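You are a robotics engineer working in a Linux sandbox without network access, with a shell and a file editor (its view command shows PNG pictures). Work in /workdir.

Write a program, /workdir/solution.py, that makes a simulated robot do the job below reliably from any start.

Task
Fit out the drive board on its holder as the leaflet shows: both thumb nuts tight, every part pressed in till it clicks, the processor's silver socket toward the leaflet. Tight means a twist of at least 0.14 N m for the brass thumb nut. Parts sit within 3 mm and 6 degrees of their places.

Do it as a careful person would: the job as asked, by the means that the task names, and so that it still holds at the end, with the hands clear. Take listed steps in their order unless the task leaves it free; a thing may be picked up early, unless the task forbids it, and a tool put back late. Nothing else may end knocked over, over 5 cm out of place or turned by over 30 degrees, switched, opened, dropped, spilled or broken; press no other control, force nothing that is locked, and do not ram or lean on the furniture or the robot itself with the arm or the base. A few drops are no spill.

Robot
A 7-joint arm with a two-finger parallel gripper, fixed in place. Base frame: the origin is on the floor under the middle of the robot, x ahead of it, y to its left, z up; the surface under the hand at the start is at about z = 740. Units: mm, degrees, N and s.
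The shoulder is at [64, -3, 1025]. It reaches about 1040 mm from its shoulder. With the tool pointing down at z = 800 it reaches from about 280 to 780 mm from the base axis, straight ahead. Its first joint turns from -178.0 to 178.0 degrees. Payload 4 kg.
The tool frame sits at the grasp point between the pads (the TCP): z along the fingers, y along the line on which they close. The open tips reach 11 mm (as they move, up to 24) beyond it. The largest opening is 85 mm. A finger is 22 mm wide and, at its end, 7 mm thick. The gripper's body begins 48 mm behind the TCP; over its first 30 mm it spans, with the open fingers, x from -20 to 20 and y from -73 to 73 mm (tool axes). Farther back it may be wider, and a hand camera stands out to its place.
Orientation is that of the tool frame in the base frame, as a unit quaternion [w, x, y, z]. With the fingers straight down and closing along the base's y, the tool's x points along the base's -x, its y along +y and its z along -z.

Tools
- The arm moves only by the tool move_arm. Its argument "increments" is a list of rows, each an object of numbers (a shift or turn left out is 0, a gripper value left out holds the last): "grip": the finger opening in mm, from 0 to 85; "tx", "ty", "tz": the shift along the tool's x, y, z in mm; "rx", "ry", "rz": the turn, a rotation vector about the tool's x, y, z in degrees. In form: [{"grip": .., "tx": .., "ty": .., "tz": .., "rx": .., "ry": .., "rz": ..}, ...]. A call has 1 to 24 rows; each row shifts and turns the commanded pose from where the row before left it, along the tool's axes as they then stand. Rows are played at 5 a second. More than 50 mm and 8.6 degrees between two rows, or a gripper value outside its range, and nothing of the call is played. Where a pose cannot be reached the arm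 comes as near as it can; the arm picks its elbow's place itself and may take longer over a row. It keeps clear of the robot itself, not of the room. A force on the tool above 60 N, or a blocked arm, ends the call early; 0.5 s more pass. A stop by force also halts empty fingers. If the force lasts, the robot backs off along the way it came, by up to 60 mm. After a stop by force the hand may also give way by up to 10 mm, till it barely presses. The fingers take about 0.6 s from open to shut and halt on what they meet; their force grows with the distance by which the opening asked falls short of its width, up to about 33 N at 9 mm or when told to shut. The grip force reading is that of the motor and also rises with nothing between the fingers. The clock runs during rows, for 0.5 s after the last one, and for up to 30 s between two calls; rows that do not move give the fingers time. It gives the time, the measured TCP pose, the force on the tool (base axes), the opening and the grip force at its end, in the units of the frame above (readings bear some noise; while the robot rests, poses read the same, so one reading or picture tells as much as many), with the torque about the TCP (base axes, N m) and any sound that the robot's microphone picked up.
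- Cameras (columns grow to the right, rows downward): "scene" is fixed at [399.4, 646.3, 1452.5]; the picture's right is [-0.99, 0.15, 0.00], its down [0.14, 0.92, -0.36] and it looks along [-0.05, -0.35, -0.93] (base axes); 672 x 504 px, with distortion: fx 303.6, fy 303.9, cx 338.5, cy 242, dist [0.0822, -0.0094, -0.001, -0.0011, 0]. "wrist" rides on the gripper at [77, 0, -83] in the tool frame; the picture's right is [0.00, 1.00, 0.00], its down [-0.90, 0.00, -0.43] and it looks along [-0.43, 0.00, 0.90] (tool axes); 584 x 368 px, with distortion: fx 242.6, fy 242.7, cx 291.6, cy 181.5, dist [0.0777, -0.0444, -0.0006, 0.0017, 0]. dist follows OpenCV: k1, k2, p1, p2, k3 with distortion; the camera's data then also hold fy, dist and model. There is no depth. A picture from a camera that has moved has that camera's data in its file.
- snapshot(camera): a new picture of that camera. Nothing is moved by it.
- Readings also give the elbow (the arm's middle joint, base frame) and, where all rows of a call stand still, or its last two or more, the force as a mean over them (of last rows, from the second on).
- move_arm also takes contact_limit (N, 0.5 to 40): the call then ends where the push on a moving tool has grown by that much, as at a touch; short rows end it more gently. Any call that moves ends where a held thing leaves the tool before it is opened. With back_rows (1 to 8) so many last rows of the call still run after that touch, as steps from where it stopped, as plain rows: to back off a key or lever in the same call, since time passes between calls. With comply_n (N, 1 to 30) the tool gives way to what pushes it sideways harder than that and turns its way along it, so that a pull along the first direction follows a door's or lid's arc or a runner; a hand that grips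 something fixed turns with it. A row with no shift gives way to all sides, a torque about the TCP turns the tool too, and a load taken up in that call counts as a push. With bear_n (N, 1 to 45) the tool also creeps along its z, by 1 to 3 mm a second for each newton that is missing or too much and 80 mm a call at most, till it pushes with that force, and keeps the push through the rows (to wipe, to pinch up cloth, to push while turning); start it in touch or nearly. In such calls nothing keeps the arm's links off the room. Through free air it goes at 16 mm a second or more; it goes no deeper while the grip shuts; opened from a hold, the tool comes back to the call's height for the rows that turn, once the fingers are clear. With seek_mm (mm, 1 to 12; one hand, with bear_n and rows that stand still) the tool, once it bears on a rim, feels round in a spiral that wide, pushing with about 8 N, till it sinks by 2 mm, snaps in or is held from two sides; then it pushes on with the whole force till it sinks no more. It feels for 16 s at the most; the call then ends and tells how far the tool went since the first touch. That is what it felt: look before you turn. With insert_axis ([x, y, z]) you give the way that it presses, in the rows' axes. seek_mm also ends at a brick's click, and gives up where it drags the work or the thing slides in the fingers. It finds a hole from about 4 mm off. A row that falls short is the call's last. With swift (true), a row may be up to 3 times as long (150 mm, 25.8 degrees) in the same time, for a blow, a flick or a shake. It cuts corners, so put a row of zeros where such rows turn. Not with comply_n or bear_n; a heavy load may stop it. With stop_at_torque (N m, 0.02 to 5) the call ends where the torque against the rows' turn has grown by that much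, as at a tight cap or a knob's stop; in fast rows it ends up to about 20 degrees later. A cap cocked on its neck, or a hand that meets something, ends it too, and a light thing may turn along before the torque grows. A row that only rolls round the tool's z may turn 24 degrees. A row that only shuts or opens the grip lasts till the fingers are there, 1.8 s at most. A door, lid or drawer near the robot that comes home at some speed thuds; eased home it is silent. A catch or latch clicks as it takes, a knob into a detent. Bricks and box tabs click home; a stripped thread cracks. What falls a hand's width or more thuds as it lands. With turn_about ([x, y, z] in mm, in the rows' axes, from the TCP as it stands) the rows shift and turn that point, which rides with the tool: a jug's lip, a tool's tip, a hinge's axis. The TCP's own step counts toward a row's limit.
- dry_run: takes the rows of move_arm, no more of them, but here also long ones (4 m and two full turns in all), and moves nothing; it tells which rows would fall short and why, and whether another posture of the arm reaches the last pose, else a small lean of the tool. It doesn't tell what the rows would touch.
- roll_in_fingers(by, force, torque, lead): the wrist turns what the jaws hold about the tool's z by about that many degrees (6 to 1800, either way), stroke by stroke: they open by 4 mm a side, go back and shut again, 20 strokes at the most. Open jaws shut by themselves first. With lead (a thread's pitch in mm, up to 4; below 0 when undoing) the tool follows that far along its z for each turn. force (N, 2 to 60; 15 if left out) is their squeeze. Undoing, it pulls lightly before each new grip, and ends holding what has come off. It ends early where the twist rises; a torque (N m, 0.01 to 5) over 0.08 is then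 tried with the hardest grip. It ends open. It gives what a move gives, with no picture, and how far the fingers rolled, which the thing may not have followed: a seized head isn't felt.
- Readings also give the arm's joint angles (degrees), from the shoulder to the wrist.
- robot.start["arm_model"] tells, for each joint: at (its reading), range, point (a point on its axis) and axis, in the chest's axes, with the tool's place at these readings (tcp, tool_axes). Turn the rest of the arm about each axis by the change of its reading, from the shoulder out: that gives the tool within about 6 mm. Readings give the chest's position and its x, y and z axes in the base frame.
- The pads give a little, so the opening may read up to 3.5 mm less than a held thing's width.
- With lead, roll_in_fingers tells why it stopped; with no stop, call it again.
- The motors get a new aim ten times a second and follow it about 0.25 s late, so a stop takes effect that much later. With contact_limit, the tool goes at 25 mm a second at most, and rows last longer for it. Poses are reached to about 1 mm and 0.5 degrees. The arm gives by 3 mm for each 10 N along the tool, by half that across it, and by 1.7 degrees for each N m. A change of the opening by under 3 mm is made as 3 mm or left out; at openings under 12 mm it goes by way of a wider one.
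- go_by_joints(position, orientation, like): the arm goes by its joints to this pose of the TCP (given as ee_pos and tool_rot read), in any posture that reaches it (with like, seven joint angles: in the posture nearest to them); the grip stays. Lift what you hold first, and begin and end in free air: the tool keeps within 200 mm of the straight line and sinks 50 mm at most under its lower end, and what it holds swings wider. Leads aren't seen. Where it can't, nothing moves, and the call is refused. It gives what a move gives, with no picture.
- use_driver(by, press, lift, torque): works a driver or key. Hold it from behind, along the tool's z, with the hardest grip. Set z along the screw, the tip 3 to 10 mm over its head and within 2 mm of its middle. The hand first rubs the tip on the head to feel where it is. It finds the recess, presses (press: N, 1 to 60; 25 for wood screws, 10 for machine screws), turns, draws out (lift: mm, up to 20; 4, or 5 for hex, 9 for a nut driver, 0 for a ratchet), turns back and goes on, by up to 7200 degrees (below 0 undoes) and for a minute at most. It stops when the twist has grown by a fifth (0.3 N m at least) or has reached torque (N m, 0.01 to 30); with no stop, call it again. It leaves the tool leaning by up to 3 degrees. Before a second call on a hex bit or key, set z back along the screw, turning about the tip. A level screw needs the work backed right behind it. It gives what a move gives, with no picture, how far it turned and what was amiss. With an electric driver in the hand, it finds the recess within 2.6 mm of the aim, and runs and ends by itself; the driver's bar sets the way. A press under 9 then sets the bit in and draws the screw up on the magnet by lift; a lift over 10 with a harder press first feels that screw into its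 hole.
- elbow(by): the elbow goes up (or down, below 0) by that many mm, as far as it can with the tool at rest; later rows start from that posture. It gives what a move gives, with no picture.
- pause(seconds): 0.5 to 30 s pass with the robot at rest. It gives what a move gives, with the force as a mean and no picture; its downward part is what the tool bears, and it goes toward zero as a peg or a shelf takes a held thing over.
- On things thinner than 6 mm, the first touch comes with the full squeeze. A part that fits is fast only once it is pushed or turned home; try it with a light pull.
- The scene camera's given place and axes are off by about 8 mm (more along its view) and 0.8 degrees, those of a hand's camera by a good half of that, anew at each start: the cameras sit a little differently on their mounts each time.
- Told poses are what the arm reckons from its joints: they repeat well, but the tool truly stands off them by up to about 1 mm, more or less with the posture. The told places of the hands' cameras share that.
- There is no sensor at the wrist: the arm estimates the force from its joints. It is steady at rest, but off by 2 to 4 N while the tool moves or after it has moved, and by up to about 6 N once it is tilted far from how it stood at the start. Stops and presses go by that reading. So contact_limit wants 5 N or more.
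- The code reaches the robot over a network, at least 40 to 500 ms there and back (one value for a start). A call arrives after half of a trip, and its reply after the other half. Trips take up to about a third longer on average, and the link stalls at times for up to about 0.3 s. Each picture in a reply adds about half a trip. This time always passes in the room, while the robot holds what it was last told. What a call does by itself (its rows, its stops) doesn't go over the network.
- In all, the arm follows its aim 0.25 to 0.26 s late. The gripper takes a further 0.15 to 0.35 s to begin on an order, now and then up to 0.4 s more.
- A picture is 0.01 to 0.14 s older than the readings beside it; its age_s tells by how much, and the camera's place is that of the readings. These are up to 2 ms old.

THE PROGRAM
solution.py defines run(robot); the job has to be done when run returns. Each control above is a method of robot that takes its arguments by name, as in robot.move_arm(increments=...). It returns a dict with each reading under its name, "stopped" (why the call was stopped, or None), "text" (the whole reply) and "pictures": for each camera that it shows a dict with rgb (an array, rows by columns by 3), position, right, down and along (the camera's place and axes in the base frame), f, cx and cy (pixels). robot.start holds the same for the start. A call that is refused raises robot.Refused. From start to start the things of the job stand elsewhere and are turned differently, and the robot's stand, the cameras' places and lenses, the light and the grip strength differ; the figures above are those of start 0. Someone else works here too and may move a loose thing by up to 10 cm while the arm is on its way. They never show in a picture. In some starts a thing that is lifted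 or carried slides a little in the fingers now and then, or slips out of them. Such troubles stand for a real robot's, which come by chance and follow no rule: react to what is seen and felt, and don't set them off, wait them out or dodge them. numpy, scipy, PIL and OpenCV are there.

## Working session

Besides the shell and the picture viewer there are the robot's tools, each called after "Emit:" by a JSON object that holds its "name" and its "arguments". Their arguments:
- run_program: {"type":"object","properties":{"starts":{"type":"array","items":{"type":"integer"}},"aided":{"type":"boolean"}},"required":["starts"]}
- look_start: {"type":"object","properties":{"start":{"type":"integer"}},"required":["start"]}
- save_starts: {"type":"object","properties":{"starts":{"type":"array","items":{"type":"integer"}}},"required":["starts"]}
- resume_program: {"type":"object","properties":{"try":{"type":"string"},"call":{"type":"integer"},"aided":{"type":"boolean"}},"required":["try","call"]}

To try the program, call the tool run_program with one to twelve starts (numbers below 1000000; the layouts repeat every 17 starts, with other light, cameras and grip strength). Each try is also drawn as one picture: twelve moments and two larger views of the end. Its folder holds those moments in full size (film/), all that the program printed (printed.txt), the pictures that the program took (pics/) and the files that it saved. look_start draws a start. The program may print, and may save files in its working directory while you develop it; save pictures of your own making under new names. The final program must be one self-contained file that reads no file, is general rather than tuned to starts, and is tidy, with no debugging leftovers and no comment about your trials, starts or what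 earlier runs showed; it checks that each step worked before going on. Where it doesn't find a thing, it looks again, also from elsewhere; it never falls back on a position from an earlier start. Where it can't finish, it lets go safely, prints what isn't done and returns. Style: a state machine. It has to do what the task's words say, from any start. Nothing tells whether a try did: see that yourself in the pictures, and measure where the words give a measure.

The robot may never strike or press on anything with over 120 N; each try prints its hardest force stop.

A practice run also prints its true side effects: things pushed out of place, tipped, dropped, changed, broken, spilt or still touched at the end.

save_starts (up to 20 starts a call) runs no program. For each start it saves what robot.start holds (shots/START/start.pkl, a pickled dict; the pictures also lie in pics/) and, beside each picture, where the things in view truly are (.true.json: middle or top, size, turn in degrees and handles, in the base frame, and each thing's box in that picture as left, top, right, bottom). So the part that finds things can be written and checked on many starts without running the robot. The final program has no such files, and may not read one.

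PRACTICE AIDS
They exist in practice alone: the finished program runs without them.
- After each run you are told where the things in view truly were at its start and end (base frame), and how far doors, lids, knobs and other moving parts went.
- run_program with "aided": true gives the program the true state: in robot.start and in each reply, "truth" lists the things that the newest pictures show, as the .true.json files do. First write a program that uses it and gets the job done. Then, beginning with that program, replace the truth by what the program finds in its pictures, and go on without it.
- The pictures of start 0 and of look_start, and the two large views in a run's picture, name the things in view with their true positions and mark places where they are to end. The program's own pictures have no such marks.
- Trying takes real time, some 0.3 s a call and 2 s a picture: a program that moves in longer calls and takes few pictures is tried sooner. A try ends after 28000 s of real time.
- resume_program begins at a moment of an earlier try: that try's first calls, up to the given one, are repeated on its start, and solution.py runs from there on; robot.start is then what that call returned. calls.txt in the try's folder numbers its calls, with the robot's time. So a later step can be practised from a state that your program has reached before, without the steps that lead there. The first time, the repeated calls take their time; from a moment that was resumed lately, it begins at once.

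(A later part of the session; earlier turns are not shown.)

Emit:
{"name": "run_program", "arguments": {"starts": [3013,3014,3015,3016,3017,3018,3019,3020,3021,3022,3023,3024]}}

```text
start 3013: the program ran to its end; ended at 1853 s after 786 calls; force stops 0; side effects: none; picture: runs/072_start3013/film.png
truly, at the start (base frame, mm): green drive board middle [702.0, 347.0, 754.0], turned 19.0 degrees; brass thumb nut middle [598.0, 137.0, 747.0], turned 127.0 degrees; brass thumb nut middle [836.0, 317.0, 747.0], turned 91.0 degrees; blue processor module middle [754.0, -35.0, 747.0], turned 161.0 degrees; red motor driver middle [550.0, 15.0, 747.0], turned 73.0 degrees; purple motor driver middle [573.0, 73.0, 747.0], turned -79.0 degrees; white motor driver middle [632.0, -25.0, 747.0], turned 137.0 degrees; orange relay middle [625.0, -110.0, 748.0], turned 4.0 degrees; round buzzer middle [659.0, 36.0, 749.0], turned -56.0 degrees; yellow fuse middle [707.0, -122.0, 742.0], turned 21.0 degrees; green terminal block middle [837.0, -25.0, 746.0], turned 45.0 degrees; green terminal block middle [868.0, 125.0, 746.0], turned -149.0 degrees; grey speed knob middle [686.0, -45.0, 748.0], turned -124.0 degrees
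truly, at the end (base frame, mm): green drive board middle [720.0, 146.0, 772.0], turned -90.0 degrees; brass thumb nut middle [771.0, 69.0, 767.0], turned -144.0 degrees; brass thumb nut middle [669.0, 221.0, 767.0], turned -21.0 degrees; blue processor module middle [723.0, 212.0, 770.0], turned -90.0 degrees; red motor driver middle [758.0, 190.0, 773.0], turned 90.0 degrees; purple motor driver middle [758.0, 150.0, 773.0], turned 91.0 degrees; white motor driver middle [758.0, 110.0, 773.0], turned 90.0 degrees; orange relay middle [719.0, 104.0, 773.0], turned -90.0 degrees; round buzzer middle [720.0, 176.0, 771.0], turned 91.0 degrees; yellow fuse middle [719.0, 74.0, 771.0], turned -90.0 degrees; green terminal block middle [676.0, 142.0, 773.0], turned 90.0 degrees; green terminal block middle [676.0, 178.0, 773.0], turned 91.0 degrees; grey speed knob middle [678.0, 104.0, 775.0], turned -79.0 degrees
truly, parts that move: flat brown box lid flap turns from 90 (shut) to 0 (open) degrees: 0 at the start, 0 to 0 on the way, 0 at the end
Fitted: board
Fitted: first thumb nut
Fitted: second thumb nut
Fitted: processor
Fitted: red driver
Fitted: purple driver
Fitted: white driver
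Fitted: buzzer
Fitted: relay
Fitted: fuse
Fitted: first terminal block
Interrupted: the fingers did not close on the second terminal block
Fitted: second terminal block
Fitted: knob
All steps are done.

start 3014: the program ran to its end; ended at 2099 s after 847 calls; force stops 0; side effects: none; picture: runs/072_start3014/film.png
truly, at the start (base frame, mm): green drive board middle [752.0, 486.0, 754.0], turned 30.0 degrees; brass thumb nut middle [462.0, 184.0, 747.0], turned 46.0 degrees; brass thumb nut middle [550.0, 116.0, 747.0], turned -68.0 degrees; blue processor module middle [475.0, 128.0, 747.0], turned -20.0 degrees; red motor driver middle [720.0, 248.0, 747.0], turned 178.0 degrees; purple motor driver middle [646.0, 11.0, 747.0], turned 152.0 degrees; white motor driver middle [514.0, 379.0, 747.0], turned 166.0 degrees; orange relay middle [519.0, 243.0, 748.0], turned 46.0 degrees; round buzzer middle [524.0, 66.0, 749.0], turned 73.0 degrees; yellow fuse middle [744.0, -34.0, 742.0], turned -166.0 degrees; green terminal block middle [745.0, 111.0, 746.0], turned 100.0 degrees; green terminal block middle [595.0, 66.0, 746.0], turned 34.0 degrees; grey speed knob middle [684.0, 74.0, 748.0], turned -32.0 degrees
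truly, at the end (base frame, mm): green drive board middle [619.0, 245.0, 772.0], turned -90.0 degrees; brass thumb nut middle [569.0, 321.0, 767.0], turned 48.0 degrees; brass thumb nut middle [671.0, 169.0, 767.0], turned 23.0 degrees; blue processor module middle [622.0, 311.0, 769.0], turned -90.0 degrees; red motor driver middle [657.0, 289.0, 773.0], turned -90.0 degrees; purple motor driver middle [657.0, 249.0, 773.0], turned 90.0 degrees; white motor driver middle [657.0, 209.0, 773.0], turned 90.0 degrees; orange relay middle [618.0, 203.0, 773.0], turned -90.0 degrees; round buzzer middle [619.0, 275.0, 771.0], turned 88.0 degrees; yellow fuse middle [618.0, 173.0, 772.0], turned -90.0 degrees; green terminal block middle [575.0, 277.0, 773.0], turned -90.0 degrees; green terminal block middle [575.0, 241.0, 773.0], turned 90.0 degrees; grey speed knob middle [577.0, 203.0, 775.0], turned -79.0 degrees
Fitted: board
Fitted: first thumb nut
Fitted: second thumb nut
Fitted: processor
Fitted: red driver
Fitted: purple driver
Fitted: white driver
Fitted: buzzer
Fitted: relay
Interrupted: stopped in row 12: the held thing left the tool; the commanded pose is now the measured one
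Fitted: fuse
Fitted: first terminal block
Fitted: second terminal block
Interrupted: the knob has slid in the fingers
Fitted: knob
All steps are done.

start 3015: the program ran to its end; ended at 2209 s after 867 calls; force stops 0; side effects: none; picture: runs/072_start3015/film.png
truly, at the start (base frame, mm): green drive board middle [497.0, 309.0, 754.0], turned 153.0 degrees; brass thumb nut middle [485.0, 130.0, 747.0], turned -67.0 degrees; brass thumb nut middle [749.0, 29.0, 747.0], turned 113.0 degrees; blue processor module middle [537.0, -126.0, 747.0], turned 20.0 degrees; red motor driver middle [617.0, -78.0, 747.0], turned -171.0 degrees; purple motor driver middle [744.0, -48.0, 747.0], turned 145.0 degrees; white motor driver middle [594.0, -173.0, 747.0], turned 171.0 degrees; orange relay middle [373.0, -124.0, 748.0], turned 101.0 degrees; round buzzer middle [637.0, 222.0, 749.0], turned 173.0 degrees; yellow fuse middle [725.0, 209.0, 742.0], turned 58.0 degrees; green terminal block middle [681.0, 236.0, 746.0], turned 107.0 degrees; green terminal block middle [468.0, 9.0, 746.0], turned -92.0 degrees; grey speed knob middle [608.0, -123.0, 748.0], turned -150.0 degrees; grey fuse stand middle [690.0, 20.0, 744.0], turned -90.0 degrees; small gripper middle [515.0, -255.0, 801.0], turned -90.0 degrees; wooden gripper stand middle [515.0, -255.0, 786.0], turned -90.0 degrees
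truly, at the end (base frame, mm): green drive board middle [570.0, 95.0, 772.0], turned -90.0 degrees; brass thumb nut middle [621.0, 19.0, 767.0], turned 10.0 degrees; brass thumb nut middle [519.0, 171.0, 767.0], turned 24.0 degrees; blue processor module middle [572.0, 161.0, 769.0], turned -90.0 degrees; red motor driver middle [608.0, 139.0, 773.0], turned -90.0 degrees; purple motor driver middle [608.0, 99.0, 773.0], turned 91.0 degrees; white motor driver middle [608.0, 59.0, 773.0], turned 90.0 degrees; orange relay middle [569.0, 53.0, 773.0], turned 90.0 degrees; round buzzer middle [570.0, 125.0, 771.0], turned 92.0 degrees; yellow fuse middle [568.0, 23.0, 771.0], turned -90.0 degrees; green terminal block middle [526.0, 91.0, 773.0], turned 90.0 degrees; green terminal block middle [526.0, 127.0, 773.0], turned -90.0 degrees; grey speed knob middle [528.0, 53.0, 775.0], turned -104.0 degrees
truly, parts that move: flat brown box lid flap turns from 90 (shut) to 0 (open) degrees: 0 at the start, 0 to 0 on the way, 0 at the end; flat brown box right lid wing turns from 90 (shut) to 0 (open) degrees: 0 at the start, 0 to 0 on the way, 0 at the end; flat brown box lid turns from 90 (shut) to 0 (open) degrees: 0 at the start, 0 to 0 on the way, 0 at the end
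Fitted: board
Fitted: first thumb nut
Fitted: second thumb nut
Fitted: processor
Fitted: red driver
Fitted: purple driver
Fitted: white driver
Fitted: buzzer
Fitted: relay
Fitted: fuse
Fitted: first terminal block
Fitted: second terminal block
Fitted: knob
All steps are done.

start 3016: the program ran to its end; ended at 2473 s after 952 calls; force stops 0; side effects: none; picture: runs/072_start3016/film.png
truly, at the start (base frame, mm): green drive board middle [530.0, 345.0, 754.0], turned -40.0 degrees; brass thumb nut middle [672.0, 322.0, 747.0], turned -98.0 degrees; brass thumb nut middle [648.0, -93.0, 747.0], turned -34.0 degrees; blue processor module middle [476.0, -54.0, 747.0], turned -1.0 degrees; red motor driver middle [526.0, -50.0, 747.0], turned -11.0 degrees; purple motor driver middle [409.0, 90.0, 747.0], turned 67.0 degrees; white motor driver middle [359.0, -96.0, 747.0], turned -120.0 degrees; orange relay middle [677.0, 82.0, 748.0], turned -124.0 degrees; round buzzer middle [562.0, -190.0, 749.0], turned -167.0 degrees; yellow fuse middle [603.0, -173.0, 742.0], turned -145.0 degrees; green terminal block middle [741.0, -88.0, 746.0], turned 56.0 degrees; green terminal block middle [367.0, -26.0, 746.0], turned 51.0 degrees; grey speed knob middle [418.0, 142.0, 748.0], turned 65.0 degrees
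truly, at the end (base frame, mm): green drive board middle [570.0, 95.0, 772.0], turned -90.0 degrees; brass thumb nut middle [621.0, 19.0, 767.0], turned -35.0 degrees; brass thumb nut middle [519.0, 171.0, 767.0], turned -121.0 degrees; blue processor module middle [573.0, 161.0, 769.0], turned -90.0 degrees; red motor driver middle [608.0, 139.0, 773.0], turned 89.0 degrees; purple motor driver middle [608.0, 99.0, 773.0], turned 90.0 degrees; white motor driver middle [608.0, 59.0, 773.0], turned 90.0 degrees; orange relay middle [569.0, 53.0, 773.0], turned -90.0 degrees; round buzzer middle [570.0, 125.0, 771.0], turned 90.0 degrees; yellow fuse middle [568.0, 23.0, 772.0], turned 90.0 degrees; green terminal block middle [526.0, 91.0, 773.0], turned 90.0 degrees; green terminal block middle [526.0, 127.0, 773.0], turned -90.0 degrees; grey speed knob middle [528.0, 53.0, 775.0], turned 80.0 degrees
truly, parts that move: flat brown box lid flap turns from 90 (shut) to 0 (open) degrees: 0 at the start, 0 to 0 on the way, 0 at the end; flat brown box right lid wing turns from 90 (shut) to 0 (open) degrees: 0 at the start, 0 to 0 on the way, 0 at the end; flat brown box lid turns from 90 (shut) to 0 (open) degrees: 0 at the start, 0 to 0 on the way, 0 at the end; flat brown box left lid wing turns from 90 (shut) to 0 (open) degrees: 0 at the start, 0 to 0 on the way, 0 at the end
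Fitted: board
Fitted: first thumb nut
Fitted: second thumb nut
Fitted: processor
Interrupted: stopped in row 19: the held thing left the tool; the commanded pose is now the measured one
Fitted: red driver
Fitted: purple driver
Fitted: white driver
Fitted: buzzer
Fitted: relay
Interrupted: stopped in row 13: the held thing left the tool; the commanded pose is now the measured one
Fitted: fuse
Fitted: first terminal block
Fitted: second terminal block
Fitted: knob
All steps are done.

start 3017: the program ran to its end; ended at 1956 s after 790 calls; force stops 0; side effects: none; picture: runs/072_start3017/film.png
truly, at the start (base frame, mm): green drive board middle [595.0, 414.0, 754.0], turned -22.0 degrees; brass thumb nut middle [731.0, -146.0, 747.0], turned 143.0 degrees; brass thumb nut middle [733.0, 76.0, 747.0], turned -118.0 degrees; blue processor module middle [471.0, -87.0, 747.0], turned 168.0 degrees; red motor driver middle [537.0, -191.0, 747.0], turned 22.0 degrees; purple motor driver middle [459.0, 78.0, 747.0], turned -109.0 degrees; white motor driver middle [720.0, 277.0, 747.0], turned 164.0 degrees; orange relay middle [573.0, 262.0, 748.0], turned 24.0 degrees; round buzzer middle [396.0, -146.0, 749.0], turned 132.0 degrees; yellow fuse middle [574.0, -76.0, 742.0], turned -172.0 degrees; green terminal block middle [530.0, -119.0, 746.0], turned -137.0 degrees; green terminal block middle [627.0, 226.0, 746.0], turned 33.0 degrees; grey speed knob middle [685.0, 207.0, 748.0], turned -126.0 degrees; grey fuse stand middle [690.0, 20.0, 744.0], turned -90.0 degrees
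truly, at the end (base frame, mm): green drive board middle [569.0, 95.0, 772.0], turned -90.0 degrees; brass thumb nut middle [621.0, 19.0, 767.0], turned -126.0 degrees; brass thumb nut middle [519.0, 171.0, 767.0], turned 160.0 degrees; blue processor module middle [572.0, 161.0, 769.0], turned -90.0 degrees; red motor driver middle [607.0, 139.0, 773.0], turned 91.0 degrees; purple motor driver middle [607.0, 99.0, 773.0], turned 90.0 degrees; white motor driver middle [607.0, 59.0, 773.0], turned -89.0 degrees; orange relay middle [568.0, 53.0, 773.0], turned -90.0 degrees; round buzzer middle [569.0, 125.0, 771.0], turned -90.0 degrees; yellow fuse middle [568.0, 23.0, 772.0], turned -90.0 degrees; green terminal block middle [525.0, 91.0, 773.0], turned 90.0 degrees; green terminal block middle [525.0, 127.0, 773.0], turned -90.0 degrees; grey speed knob middle [527.0, 53.0, 775.0], turned -81.0 degrees
truly, parts that move: flat brown box lid flap turns from 90 (shut) to 0 (open) degrees: 0 at the start, 0 to 0 on the way, 0 at the end; flat brown box right lid wing turns from 90 (shut) to 0 (open) degrees: 0 at the start, 0 to 0 on the way, 0 at the end; flat brown box lid turns from 90 (shut) to 0 (open) degrees: 0 at the start, 0 to 0 on the way, 0 at the end
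Fitted: board
Fitted: first thumb nut
Fitted: second thumb nut
Fitted: processor
Fitted: red driver
Fitted: purple driver
Fitted: white driver
Fitted: buzzer
Fitted: relay
Fitted: fuse
Fitted: first terminal block
Fitted: second terminal block
Fitted: knob
All steps are done.

start 3018: the program ran to its end; ended at 2229 s after 939 calls; force stops 0; side effects: none; picture: runs/072_start3018/film.png
truly, at the start (base frame, mm): green drive board middle [555.0, 431.0, 754.0], turned 162.0 degrees; brass thumb nut middle [439.0, 23.0, 747.0], turned -42.0 degrees; brass thumb nut middle [748.0, 203.0, 747.0], turned -116.0 degrees; blue processor module middle [592.0, 23.0, 747.0], turned -96.0 degrees; red motor driver middle [494.0, -12.0, 747.0], turned 96.0 degrees; purple motor driver middle [727.0, -79.0, 747.0], turned 63.0 degrees; white motor driver middle [500.0, 177.0, 747.0], turned 145.0 degrees; orange relay middle [439.0, 252.0, 748.0], turned -156.0 degrees; round buzzer middle [692.0, 41.0, 749.0], turned 11.0 degrees; yellow fuse middle [635.0, -50.0, 742.0], turned 175.0 degrees; green terminal block middle [770.0, 66.0, 746.0], turned -25.0 degrees; green terminal block middle [507.0, 59.0, 746.0], turned -169.0 degrees; grey speed knob middle [774.0, 362.0, 748.0], turned -151.0 degrees; small gripper middle [565.0, -155.0, 801.0], turned -90.0 degrees; grey fuse stand middle [740.0, 120.0, 744.0], turned -90.0 degrees; wooden gripper stand middle [565.0, -155.0, 786.0], turned -90.0 degrees
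truly, at the end (base frame, mm): green drive board middle [616.0, 194.0, 771.0], turned -88.0 degrees; brass thumb nut middle [671.0, 119.0, 767.0], turned 54.0 degrees; brass thumb nut middle [569.0, 271.0, 767.0], turned 96.0 degrees; blue processor module middle [617.0, 260.0, 768.0], turned -88.0 degrees; red motor driver middle [653.0, 239.0, 772.0], turned -88.0 degrees; purple motor driver middle [654.0, 199.0, 772.0], turned 92.0 degrees; white motor driver middle [655.0, 159.0, 772.0], turned 92.0 degrees; orange relay middle [616.0, 152.0, 772.0], turned -89.0 degrees; round buzzer middle [615.0, 224.0, 770.0], turned -89.0 degrees; yellow fuse middle [616.0, 122.0, 771.0], turned -87.0 degrees; green terminal block middle [571.0, 225.0, 772.0], turned -88.0 degrees; green terminal block middle [572.0, 189.0, 772.0], turned 92.0 degrees; grey speed knob middle [575.0, 151.0, 774.0], turned 179.0 degrees
truly, parts that move: flat brown box lid flap turns from 90 (shut) to 0 (open) degrees: 0 at the start, 0 to 0 on the way, 0 at the end
Fitted: board
Fitted: first thumb nut
Fitted: second thumb nut
Fitted: processor
Fitted: red driver
Fitted: purple driver
Fitted: white driver
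Fitted: buzzer
Fitted: relay
Interrupted: stopped in row 1: the held thing left the tool; the commanded pose is now the measured one
Interrupted: stopped in row 16: the held thing left the tool; the commanded pose is now the measured one
Fitted: fuse
Fitted: first terminal block
Fitted: second terminal block
Fitted: knob
All steps are done.

start 3019: the program ran to its end; ended at 1919 s after 798 calls; force stops 0; side effects: none; picture: runs/072_start3019/film.png
truly, at the start (base frame, mm): green drive board middle [421.0, 302.0, 754.0], turned -13.0 degrees; brass thumb nut middle [669.0, 384.0, 747.0], turned -47.0 degrees; brass thumb nut middle [521.0, 53.0, 747.0], turned -178.0 degrees; blue processor module middle [662.0, 8.0, 747.0], turned 61.0 degrees; red motor driver middle [755.0, 175.0, 747.0], turned -49.0 degrees; purple motor driver middle [418.0, 105.0, 747.0], turned 111.0 degrees; white motor driver middle [713.0, 229.0, 747.0], turned 7.0 degrees; orange relay middle [511.0, 125.0, 748.0], turned -105.0 degrees; round buzzer middle [622.0, 285.0, 749.0], turned 150.0 degrees; yellow fuse middle [590.0, -96.0, 742.0], turned 8.0 degrees; green terminal block middle [786.0, 259.0, 746.0], turned 66.0 degrees; green terminal block middle [569.0, -8.0, 746.0], turned 90.0 degrees; grey speed knob middle [659.0, 335.0, 748.0], turned 50.0 degrees; small gripper middle [565.0, -205.0, 801.0], turned -90.0 degrees; wooden gripper stand middle [565.0, -205.0, 786.0], turned -90.0 degrees; wrist servo middle [554.0, -295.0, 772.0], turned -90.0 degrees
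truly, at the end (base frame, mm): green drive board middle [619.0, 145.0, 772.0], turned -90.0 degrees; brass thumb nut middle [671.0, 69.0, 767.0], turned -55.0 degrees; brass thumb nut middle [569.0, 221.0, 767.0], turned -154.0 degrees; blue processor module middle [622.0, 211.0, 769.0], turned -90.0 degrees; red motor driver middle [657.0, 189.0, 773.0], turned 90.0 degrees; purple motor driver middle [657.0, 149.0, 773.0], turned 90.0 degrees; white motor driver middle [657.0, 109.0, 773.0], turned 90.0 degrees; orange relay middle [618.0, 103.0, 773.0], turned 90.0 degrees; round buzzer middle [619.0, 175.0, 771.0], turned -92.0 degrees; yellow fuse middle [618.0, 73.0, 771.0], turned -90.0 degrees; green terminal block middle [575.0, 177.0, 773.0], turned -91.0 degrees; green terminal block middle [575.0, 141.0, 773.0], turned 90.0 degrees; grey speed knob middle [577.0, 103.0, 775.0], turned 95.0 degrees
truly, parts that move: flat brown box lid flap turns from 90 (shut) to 0 (open) degrees: 0 at the start, 0 to 0 on the way, 0 at the end; flat brown box right lid wing turns from 90 (shut) to 0 (open) degrees: 0 at the start, 0 to 0 on the way, 0 at the end
Fitted: board
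Fitted: first thumb nut
Fitted: second thumb nut
Fitted: processor
Fitted: red driver
Fitted: purple driver
Fitted: white driver
Fitted: buzzer
Fitted: relay
Fitted: fuse
Fitted: first terminal block
Fitted: second terminal block
Fitted: knob
All steps are done.

start 3020: the program ran to its end; ended at 2273 s after 964 calls; force stops 0; side effects: none; picture: runs/072_start3020/film.png
truly, at the start (base frame, mm): green drive board middle [662.0, 524.0, 754.0], turned 146.0 degrees; brass thumb nut middle [428.0, 385.0, 747.0], turned 8.0 degrees; brass thumb nut middle [435.0, 454.0, 747.0], turned 129.0 degrees; blue processor module middle [381.0, 290.0, 747.0], turned 2.0 degrees; red motor driver middle [454.0, 331.0, 747.0], turned 11.0 degrees; purple motor driver middle [543.0, 60.0, 747.0], turned 61.0 degrees; white motor driver middle [448.0, 56.0, 747.0], turned -74.0 degrees; orange relay middle [751.0, 254.0, 748.0], turned -50.0 degrees; round buzzer middle [632.0, 80.0, 749.0], turned -72.0 degrees; yellow fuse middle [567.0, 140.0, 745.0], turned -51.0 degrees; green terminal block middle [495.0, 54.0, 746.0], turned 166.0 degrees; green terminal block middle [554.0, 14.0, 746.0], turned -114.0 degrees; grey speed knob middle [718.0, 113.0, 748.0], turned -89.0 degrees; small gripper middle [515.0, -105.0, 801.0], turned -90.0 degrees; wrist servo middle [504.0, -195.0, 772.0], turned -90.0 degrees; wooden gripper stand middle [515.0, -105.0, 786.0], turned -90.0 degrees
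truly, at the end (base frame, mm): green drive board middle [569.0, 245.0, 772.0], turned -90.0 degrees; brass thumb nut middle [519.0, 321.0, 767.0], turned -84.0 degrees; brass thumb nut middle [621.0, 169.0, 767.0], turned -154.0 degrees; blue processor module middle [572.0, 311.0, 769.0], turned -90.0 degrees; red motor driver middle [607.0, 289.0, 773.0], turned -89.0 degrees; purple motor driver middle [607.0, 249.0, 773.0], turned 91.0 degrees; white motor driver middle [607.0, 209.0, 773.0], turned 91.0 degrees; orange relay middle [568.0, 203.0, 773.0], turned -90.0 degrees; round buzzer middle [569.0, 275.0, 771.0], turned 90.0 degrees; yellow fuse middle [568.0, 173.0, 772.0], turned -90.0 degrees; green terminal block middle [525.0, 277.0, 773.0], turned -89.0 degrees; green terminal block middle [525.0, 241.0, 773.0], turned 90.0 degrees; grey speed knob middle [527.0, 203.0, 775.0], turned -74.0 degrees; grey fuse stand middle [690.0, 170.0, 744.0], turned -90.0 degrees
truly, parts that move: flat brown box lid flap turns from 90 (shut) to 0 (open) degrees: 0 at the start, 0 to 0 on the way, 0 at the end
Fitted: board
Fitted: first thumb nut
Fitted: second thumb nut
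Fitted: processor
Interrupted: stopped in row 16: the held thing left the tool; the commanded pose is now the measured one
Fitted: red driver
Fitted: purple driver
Interrupted: stopped in row 20: the held thing left the tool; the commanded pose is now the measured one
Fitted: white driver
Fitted: buzzer
Fitted: relay
Fitted: fuse
Fitted: first terminal block
Interrupted: the second terminal block has slid in the fingers
Interrupted: stopped in row 4: the held thing left the tool; the commanded pose is now the measured one
Interrupted: the second terminal block has slid in the fingers
Fitted: second terminal block
Fitted: knob
All steps are done.

start 3021: the program ran to its end; ended at 1944 s after 880 calls; force stops 0; side effects: none; picture: runs/072_start3021/film.png
truly, at the start (base frame, mm): green drive board middle [535.0, 454.0, 754.0], turned -149.0 degrees; brass thumb nut middle [728.0, 368.0, 747.0], turned -94.0 degrees; brass thumb nut middle [494.0, 270.0, 747.0], turned -54.0 degrees; blue processor module middle [443.0, 186.0, 747.0], turned 54.0 degrees; red motor driver middle [661.0, 7.0, 747.0], turned 168.0 degrees; purple motor driver middle [510.0, 146.0, 747.0], turned 139.0 degrees; white motor driver middle [719.0, 274.0, 747.0], turned 155.0 degrees; orange relay middle [543.0, 10.0, 748.0], turned 15.0 degrees; round buzzer middle [724.0, 225.0, 749.0], turned 37.0 degrees; yellow fuse middle [784.0, 302.0, 742.0], turned 147.0 degrees; green terminal block middle [632.0, 68.0, 746.0], turned -98.0 degrees; green terminal block middle [705.0, 70.0, 746.0], turned 176.0 degrees; grey speed knob middle [460.0, -29.0, 748.0], turned -110.0 degrees; small gripper middle [565.0, -155.0, 801.0], turned -90.0 degrees; wooden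 gripper stand middle [565.0, -155.0, 786.0], turned -90.0 degrees; wrist servo middle [554.0, -245.0, 772.0], turned -90.0 degrees
truly, at the end (base frame, mm): green drive board middle [619.0, 195.0, 772.0], turned -90.0 degrees; brass thumb nut middle [569.0, 271.0, 767.0], turned 177.0 degrees; brass thumb nut middle [671.0, 119.0, 767.0], turned 40.0 degrees; blue processor module middle [622.0, 261.0, 769.0], turned -90.0 degrees; red motor driver middle [657.0, 239.0, 773.0], turned 90.0 degrees; purple motor driver middle [657.0, 199.0, 773.0], turned 90.0 degrees; white motor driver middle [657.0, 159.0, 773.0], turned -90.0 degrees; orange relay middle [618.0, 153.0, 773.0], turned -90.0 degrees; round buzzer middle [619.0, 225.0, 771.0], turned -90.0 degrees; yellow fuse middle [618.0, 123.0, 772.0], turned -90.0 degrees; green terminal block middle [575.0, 227.0, 773.0], turned -90.0 degrees; green terminal block middle [575.0, 191.0, 773.0], turned 91.0 degrees; grey speed knob middle [577.0, 153.0, 775.0], turned -94.0 degrees
truly, parts that move: flat brown box lid flap turns from 90 (shut) to 0 (open) degrees: 0 at the start, 0 to 0 on the way, 0 at the end
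Interrupted: the fingers did not close on the board
Fitted: board
Fitted: first thumb nut
Fitted: second thumb nut
Fitted: processor
Fitted: red driver
Fitted: purple driver
Interrupted: stopped in row 19: the held thing left the tool; the commanded pose is now the measured one
Fitted: white driver
Fitted: buzzer
Fitted: relay
Fitted: fuse
Fitted: first terminal block
Fitted: second terminal block
Fitted: knob
All steps are done.

start 3022: the program ran to its end; ended at 2086 s after 883 calls; force stops 0; side effects: none; picture: runs/072_start3022/film.png
truly, at the start (base frame, mm): green drive board middle [455.0, 271.0, 754.0], turned 16.0 degrees; brass thumb nut middle [524.0, 150.0, 747.0], turned 100.0 degrees; brass thumb nut middle [690.0, -74.0, 747.0], turned 33.0 degrees; blue processor module middle [634.0, -61.0, 747.0], turned -10.0 degrees; red motor driver middle [772.0, 121.0, 747.0], turned -71.0 degrees; purple motor driver middle [396.0, -44.0, 747.0], turned -154.0 degrees; white motor driver middle [455.0, 35.0, 747.0], turned -163.0 degrees; orange relay middle [534.0, -60.0, 748.0], turned -154.0 degrees; round buzzer middle [471.0, 121.0, 749.0], turned -140.0 degrees; yellow fuse middle [473.0, -113.0, 742.0], turned -175.0 degrees; green terminal block middle [729.0, 104.0, 746.0], turned 16.0 degrees; green terminal block middle [602.0, -189.0, 746.0], turned -117.0 degrees; grey speed knob middle [564.0, -113.0, 748.0], turned -113.0 degrees
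truly, at the end (base frame, mm): green drive board middle [619.0, 95.0, 772.0], turned -90.0 degrees; brass thumb nut middle [569.0, 171.0, 767.0], turned 104.0 degrees; brass thumb nut middle [671.0, 19.0, 767.0], turned 129.0 degrees; blue processor module middle [622.0, 161.0, 769.0], turned -90.0 degrees; red motor driver middle [657.0, 139.0, 773.0], turned 90.0 degrees; purple motor driver middle [657.0, 99.0, 773.0], turned 90.0 degrees; white motor driver middle [657.0, 59.0, 773.0], turned 90.0 degrees; orange relay middle [618.0, 53.0, 773.0], turned -90.0 degrees; round buzzer middle [619.0, 125.0, 771.0], turned 90.0 degrees; yellow fuse middle [618.0, 23.0, 771.0], turned -90.0 degrees; green terminal block middle [575.0, 127.0, 773.0], turned -90.0 degrees; green terminal block middle [575.0, 91.0, 773.0], turned 90.0 degrees; grey speed knob middle [577.0, 53.0, 775.0], turned -69.0 degrees
truly, parts that move: flat brown box lid flap turns from 90 (shut) to 0 (open) degrees: 0 at the start, 0 to 0 on the way, 0 at the end; flat brown box right lid wing turns from 90 (shut) to 0 (open) degrees: 0 at the start, 0 to 0 on the way, 0 at the end; flat brown box lid turns from 90 (shut) to 0 (open) degrees: 0 at the start, 0 to 0 on the way, 0 at the end
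Interrupted: the fingers did not close on the board
Fitted: board
Fitted: first thumb nut
Fitted: second thumb nut
Fitted: processor
Fitted: red driver
Fitted: purple driver
Interrupted: stopped in row 12: the held thing left the tool; the commanded pose is now the measured one
Interrupted: the white driver has slid in the fingers
Fitted: white driver
Fitted: buzzer
Fitted: relay
Fitted: fuse
Fitted: first terminal block
Fitted: second terminal block
Fitted: knob
All steps are done.

start 3023: the program ran to its end; ended at 2369 s after 915 calls; force stops 0; side effects: none; picture: runs/072_start3023/film.png
truly, at the start (base frame, mm): green drive board middle [570.0, 390.0, 754.0], turned 0.0 degrees; brass thumb nut middle [735.0, 327.0, 747.0], turned 7.0 degrees; brass thumb nut middle [649.0, 483.0, 747.0], turned 101.0 degrees; blue processor module middle [510.0, -84.0, 747.0], turned -26.0 degrees; red motor driver middle [673.0, 178.0, 747.0], turned 107.0 degrees; purple motor driver middle [400.0, 112.0, 747.0], turned 152.0 degrees; white motor driver middle [361.0, 161.0, 747.0], turned -164.0 degrees; orange relay middle [716.0, -48.0, 748.0], turned 175.0 degrees; round buzzer middle [556.0, 305.0, 749.0], turned 24.0 degrees; yellow fuse middle [442.0, 241.0, 742.0], turned -61.0 degrees; green terminal block middle [732.0, 239.0, 746.0], turned 71.0 degrees; green terminal block middle [522.0, 35.0, 746.0], turned -43.0 degrees; grey speed knob middle [636.0, 40.0, 748.0], turned -98.0 degrees; grey fuse stand middle [690.0, 120.0, 744.0], turned -90.0 degrees
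truly, at the end (base frame, mm): green drive board middle [570.0, 195.0, 772.0], turned -90.0 degrees; brass thumb nut middle [519.0, 271.0, 767.0], turned 20.0 degrees; brass thumb nut middle [621.0, 119.0, 767.0], turned -118.0 degrees; blue processor module middle [572.0, 260.0, 769.0], turned -90.0 degrees; red motor driver middle [608.0, 239.0, 773.0], turned -89.0 degrees; purple motor driver middle [608.0, 199.0, 773.0], turned 90.0 degrees; white motor driver middle [608.0, 159.0, 773.0], turned 90.0 degrees; orange relay middle [568.0, 153.0, 773.0], turned -90.0 degrees; round buzzer middle [570.0, 225.0, 771.0], turned -91.0 degrees; yellow fuse middle [568.0, 123.0, 772.0], turned -90.0 degrees; green terminal block middle [526.0, 190.0, 773.0], turned 90.0 degrees; green terminal block middle [526.0, 226.0, 773.0], turned -90.0 degrees; grey speed knob middle [528.0, 152.0, 775.0], turned -83.0 degrees; grey fuse stand middle [690.0, 120.0, 744.0], turned -90.0 degrees
truly, parts that move: flat brown box lid flap turns from 90 (shut) to 0 (open) degrees: 0 at the start, 0 to 0 on the way, 0 at the end
Fitted: board
Fitted: first thumb nut
Fitted: second thumb nut
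Fitted: processor
Interrupted: the fingers did not close on the red driver
Fitted: red driver
Fitted: purple driver
Fitted: white driver
Fitted: buzzer
Fitted: relay
Fitted: fuse
Fitted: first terminal block
Fitted: second terminal block
Fitted: knob
All steps are done.

start 3024: the program ran to its end; ended at 2178 s after 845 calls; force stops 0; side effects: none; picture: runs/072_start3024/film.png
truly, at the start (base frame, mm): green drive board middle [467.0, 612.0, 754.0], turned -109.0 degrees; brass thumb nut middle [684.0, 213.0, 747.0], turned -158.0 degrees; blue processor module middle [517.0, 166.0, 747.0], turned -165.0 degrees; red motor driver middle [410.0, 266.0, 747.0], turned -126.0 degrees; purple motor driver middle [394.0, 180.0, 747.0], turned 164.0 degrees; white motor driver middle [666.0, 268.0, 747.0], turned -86.0 degrees; orange relay middle [413.0, 439.0, 748.0], turned -79.0 degrees; round buzzer middle [488.0, 233.0, 749.0], turned -59.0 degrees; yellow fuse middle [426.0, 328.0, 742.0], turned -179.0 degrees; green terminal block middle [417.0, 382.0, 746.0], turned -163.0 degrees; green terminal block middle [711.0, 149.0, 746.0], turned 94.0 degrees; grey speed knob middle [635.0, 190.0, 748.0], turned -160.0 degrees; small gripper middle [515.0, 45.0, 801.0], turned -90.0 degrees; wooden gripper stand middle [515.0, 45.0, 786.0], turned -90.0 degrees
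truly, at the end (base frame, mm): green drive board middle [569.0, 394.0, 772.0], turned -90.0 degrees; brass thumb nut middle [621.0, 319.0, 767.0], turned 4.0 degrees; blue processor module middle [572.0, 460.0, 769.0], turned -90.0 degrees; red motor driver middle [607.0, 438.0, 773.0], turned -90.0 degrees; purple motor driver middle [607.0, 398.0, 773.0], turned -89.0 degrees; white motor driver middle [607.0, 358.0, 773.0], turned -90.0 degrees; orange relay middle [568.0, 352.0, 773.0], turned -90.0 degrees; yellow fuse middle [568.0, 322.0, 772.0], turned -90.0 degrees; green terminal block middle [525.0, 426.0, 773.0], turned 90.0 degrees; green terminal block middle [525.0, 390.0, 773.0], turned -90.0 degrees; grey speed knob middle [527.0, 352.0, 775.0], turned -175.0 degrees; small gripper middle [515.0, 45.0, 801.0], turned -90.0 degrees; wooden gripper stand middle [515.0, 45.0, 786.0], turned -90.0 degrees; grey fuse stand middle [690.0, 320.0, 744.0], turned -90.0 degrees; servo controller middle [605.0, 45.0, 751.0], turned -90.0 degrees; wrist servo middle [504.0, -45.0, 772.0], turned -90.0 degrees
Fitted: board
Fitted: first thumb nut
Fitted: second thumb nut
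Fitted: processor
Fitted: red driver
Fitted: purple driver
Fitted: white driver
Fitted: buzzer
Fitted: relay
Fitted: fuse
Fitted: first terminal block
Fitted: second terminal block
Fitted: knob
All steps are done.
```

```bash
cd /workdir/dev; cat t56.py; OMP_NUM_THREADS=1 python3 t56.py 072; ls ../runs/072_start3018/film; cat t65.py
```

```text
from lib import *
ims=[]
for d in sorted(glob.glob(f'/workdir/runs/{sys.argv[1]}_start*')):
    F=sorted(glob.glob(d+'/pics/*_wrist.png'),key=lambda f:int(os.path.basename(f).split('_')[0]))[-14:]
    best=None
    for f in F:
        im=cv2.imread(f); g=greenness(im[:200,:,::-1]/im[:200].mean())>0.08
        m=opened(closed(g,9),15)>0
        if m.any():
            r,c=np.where(m); s=m.sum()*(1 if r.min()>2 and r.max()<196 and c.min()>2 and c.max()<580 else 0.2)
            if best is None or s>best[0]*0.8: best=(s,im,int(r.mean()),int(c.mean()),f)
    _,im,r,c,f=best; c=np.clip(c,130,454)
    ims.append(lab(up(im[10:210,c-130:c+130],1.5) if 0 else cv2.resize(im[10:210,c-130:c+130],None,fx=1.5,fy=1.5,interpolation=cv2.INTER_CUBIC),d[-4:]+' '+os.path.basename(f)))
cv2.imwrite('/tmp/a.png',grid(ims,4))
00_0s.png
01_52s.png
02_93s.png
03_166s.png
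04_233s.png
05_483s.png
06_746s.png
07_1037s.png
08_1350s.png
09_1663s.png
10_1941s.png
11_2229s.png
from lib import *
d=sys.argv[1]; a,b=int(sys.argv[2]),int(sys.argv[3]); k=float(sys.argv[4]) if len(sys.argv)>4 else 0.5
F=sorted(glob.glob(f'/workdir/runs/{d}/pics/*_wrist.png'),key=lambda f:int(os.path.basename(f).split('_')[0]))
ims=[lab(cv2.resize(cv2.imread(f)[:290],None,fx=k,fy=k,interpolation=cv2.INTER_AREA),f'{i} '+os.path.basename(f)[:4]) for i,f in list(enumerate(F))[a:b or None]]
cv2.imwrite('/tmp/a.png',grid(ims,int(2.1/k)))
```

View /tmp/a.png

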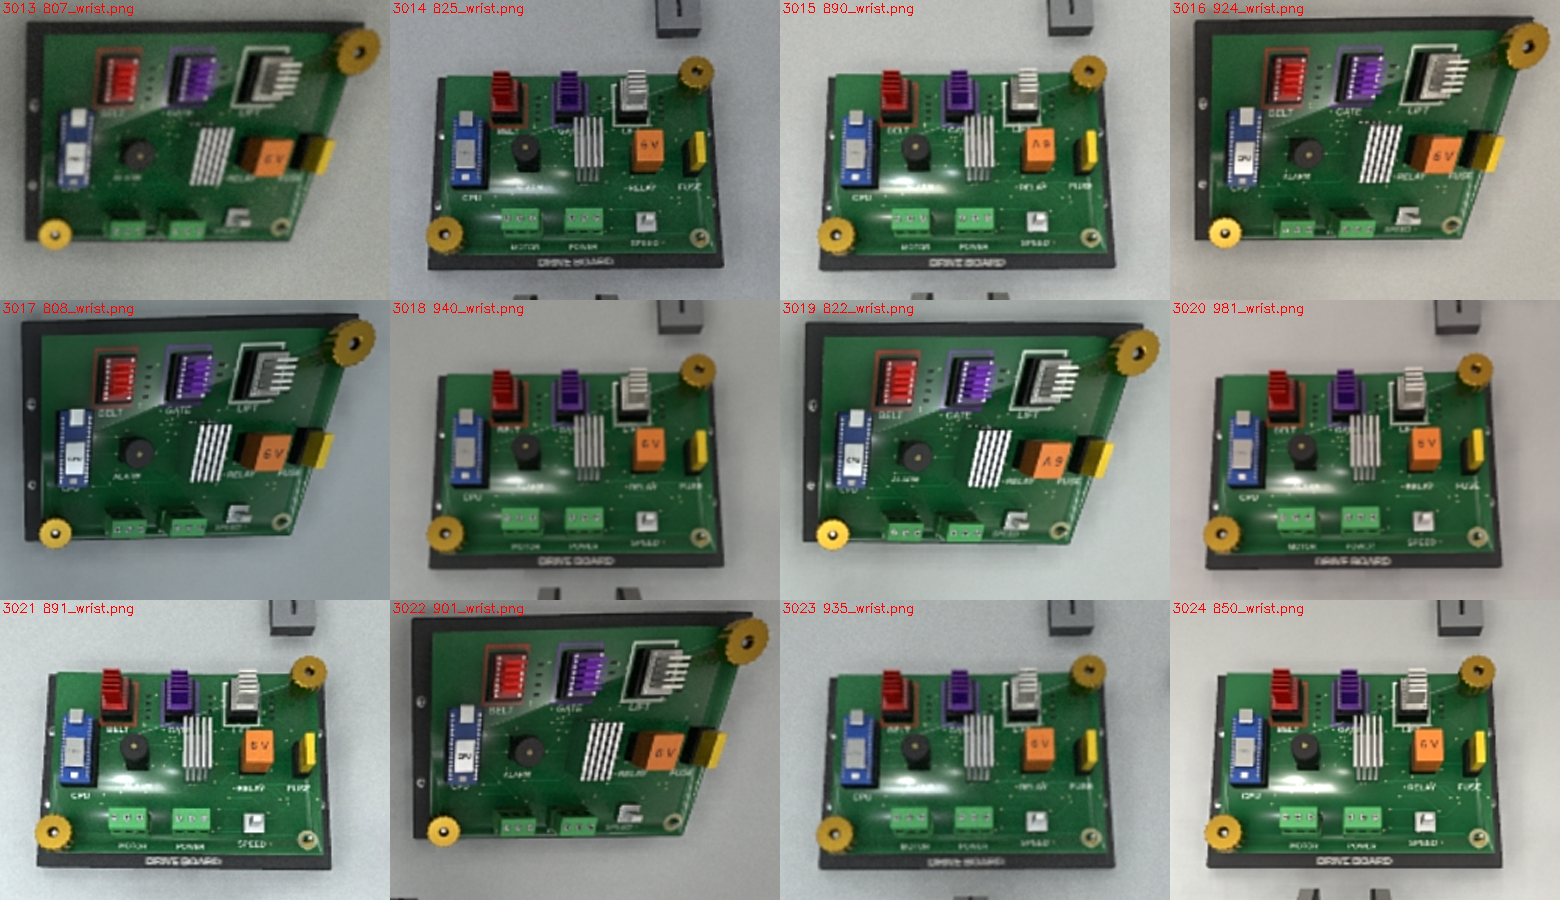

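```bash
cd /workdir/runs/072_start3018; tail -32 calls.txt | cut -c1-260; ls pics | grep png | sort -n | tail -6
```

```text
908 2165.7 s move_arm
909 2167.1 s move_arm
910 2167.3 s snapshot
911 2171.4 s move_arm
912 2171.6 s snapshot
913 2173.4 s move_arm
914 2174.3 s move_arm
915 2175.2 s move_arm
916 2176.1 s move_arm
917 2177.1 s move_arm
918 2178.0 s move_arm
919 2179.1 s move_arm
920 2183.8 s move_arm
921 2188.6 s move_arm
922 2193.3 s move_arm
923 2194.4 s move_arm
924 2195.9 s move_arm
925 2196.9 s move_arm
926 2197.8 s move_arm
927 2198.7 s move_arm
928 2199.6 s move_arm
929 2200.7 s move_arm
930 2205.5 s move_arm
931 2210.2 s move_arm
932 2211.5 s move_arm
933 2216.3 s move_arm
934 2221.2 s move_arm
935 2222.3 s move_arm
936 2223.2 s move_arm
937 2224.5 s move_arm
938 2225.7 s move_arm
939 2229.0 s move_arm
946_wrist.png
948_wrist.png
959_wrist.png
963_wrist.png
968_wrist.png
970_wrist.png
```

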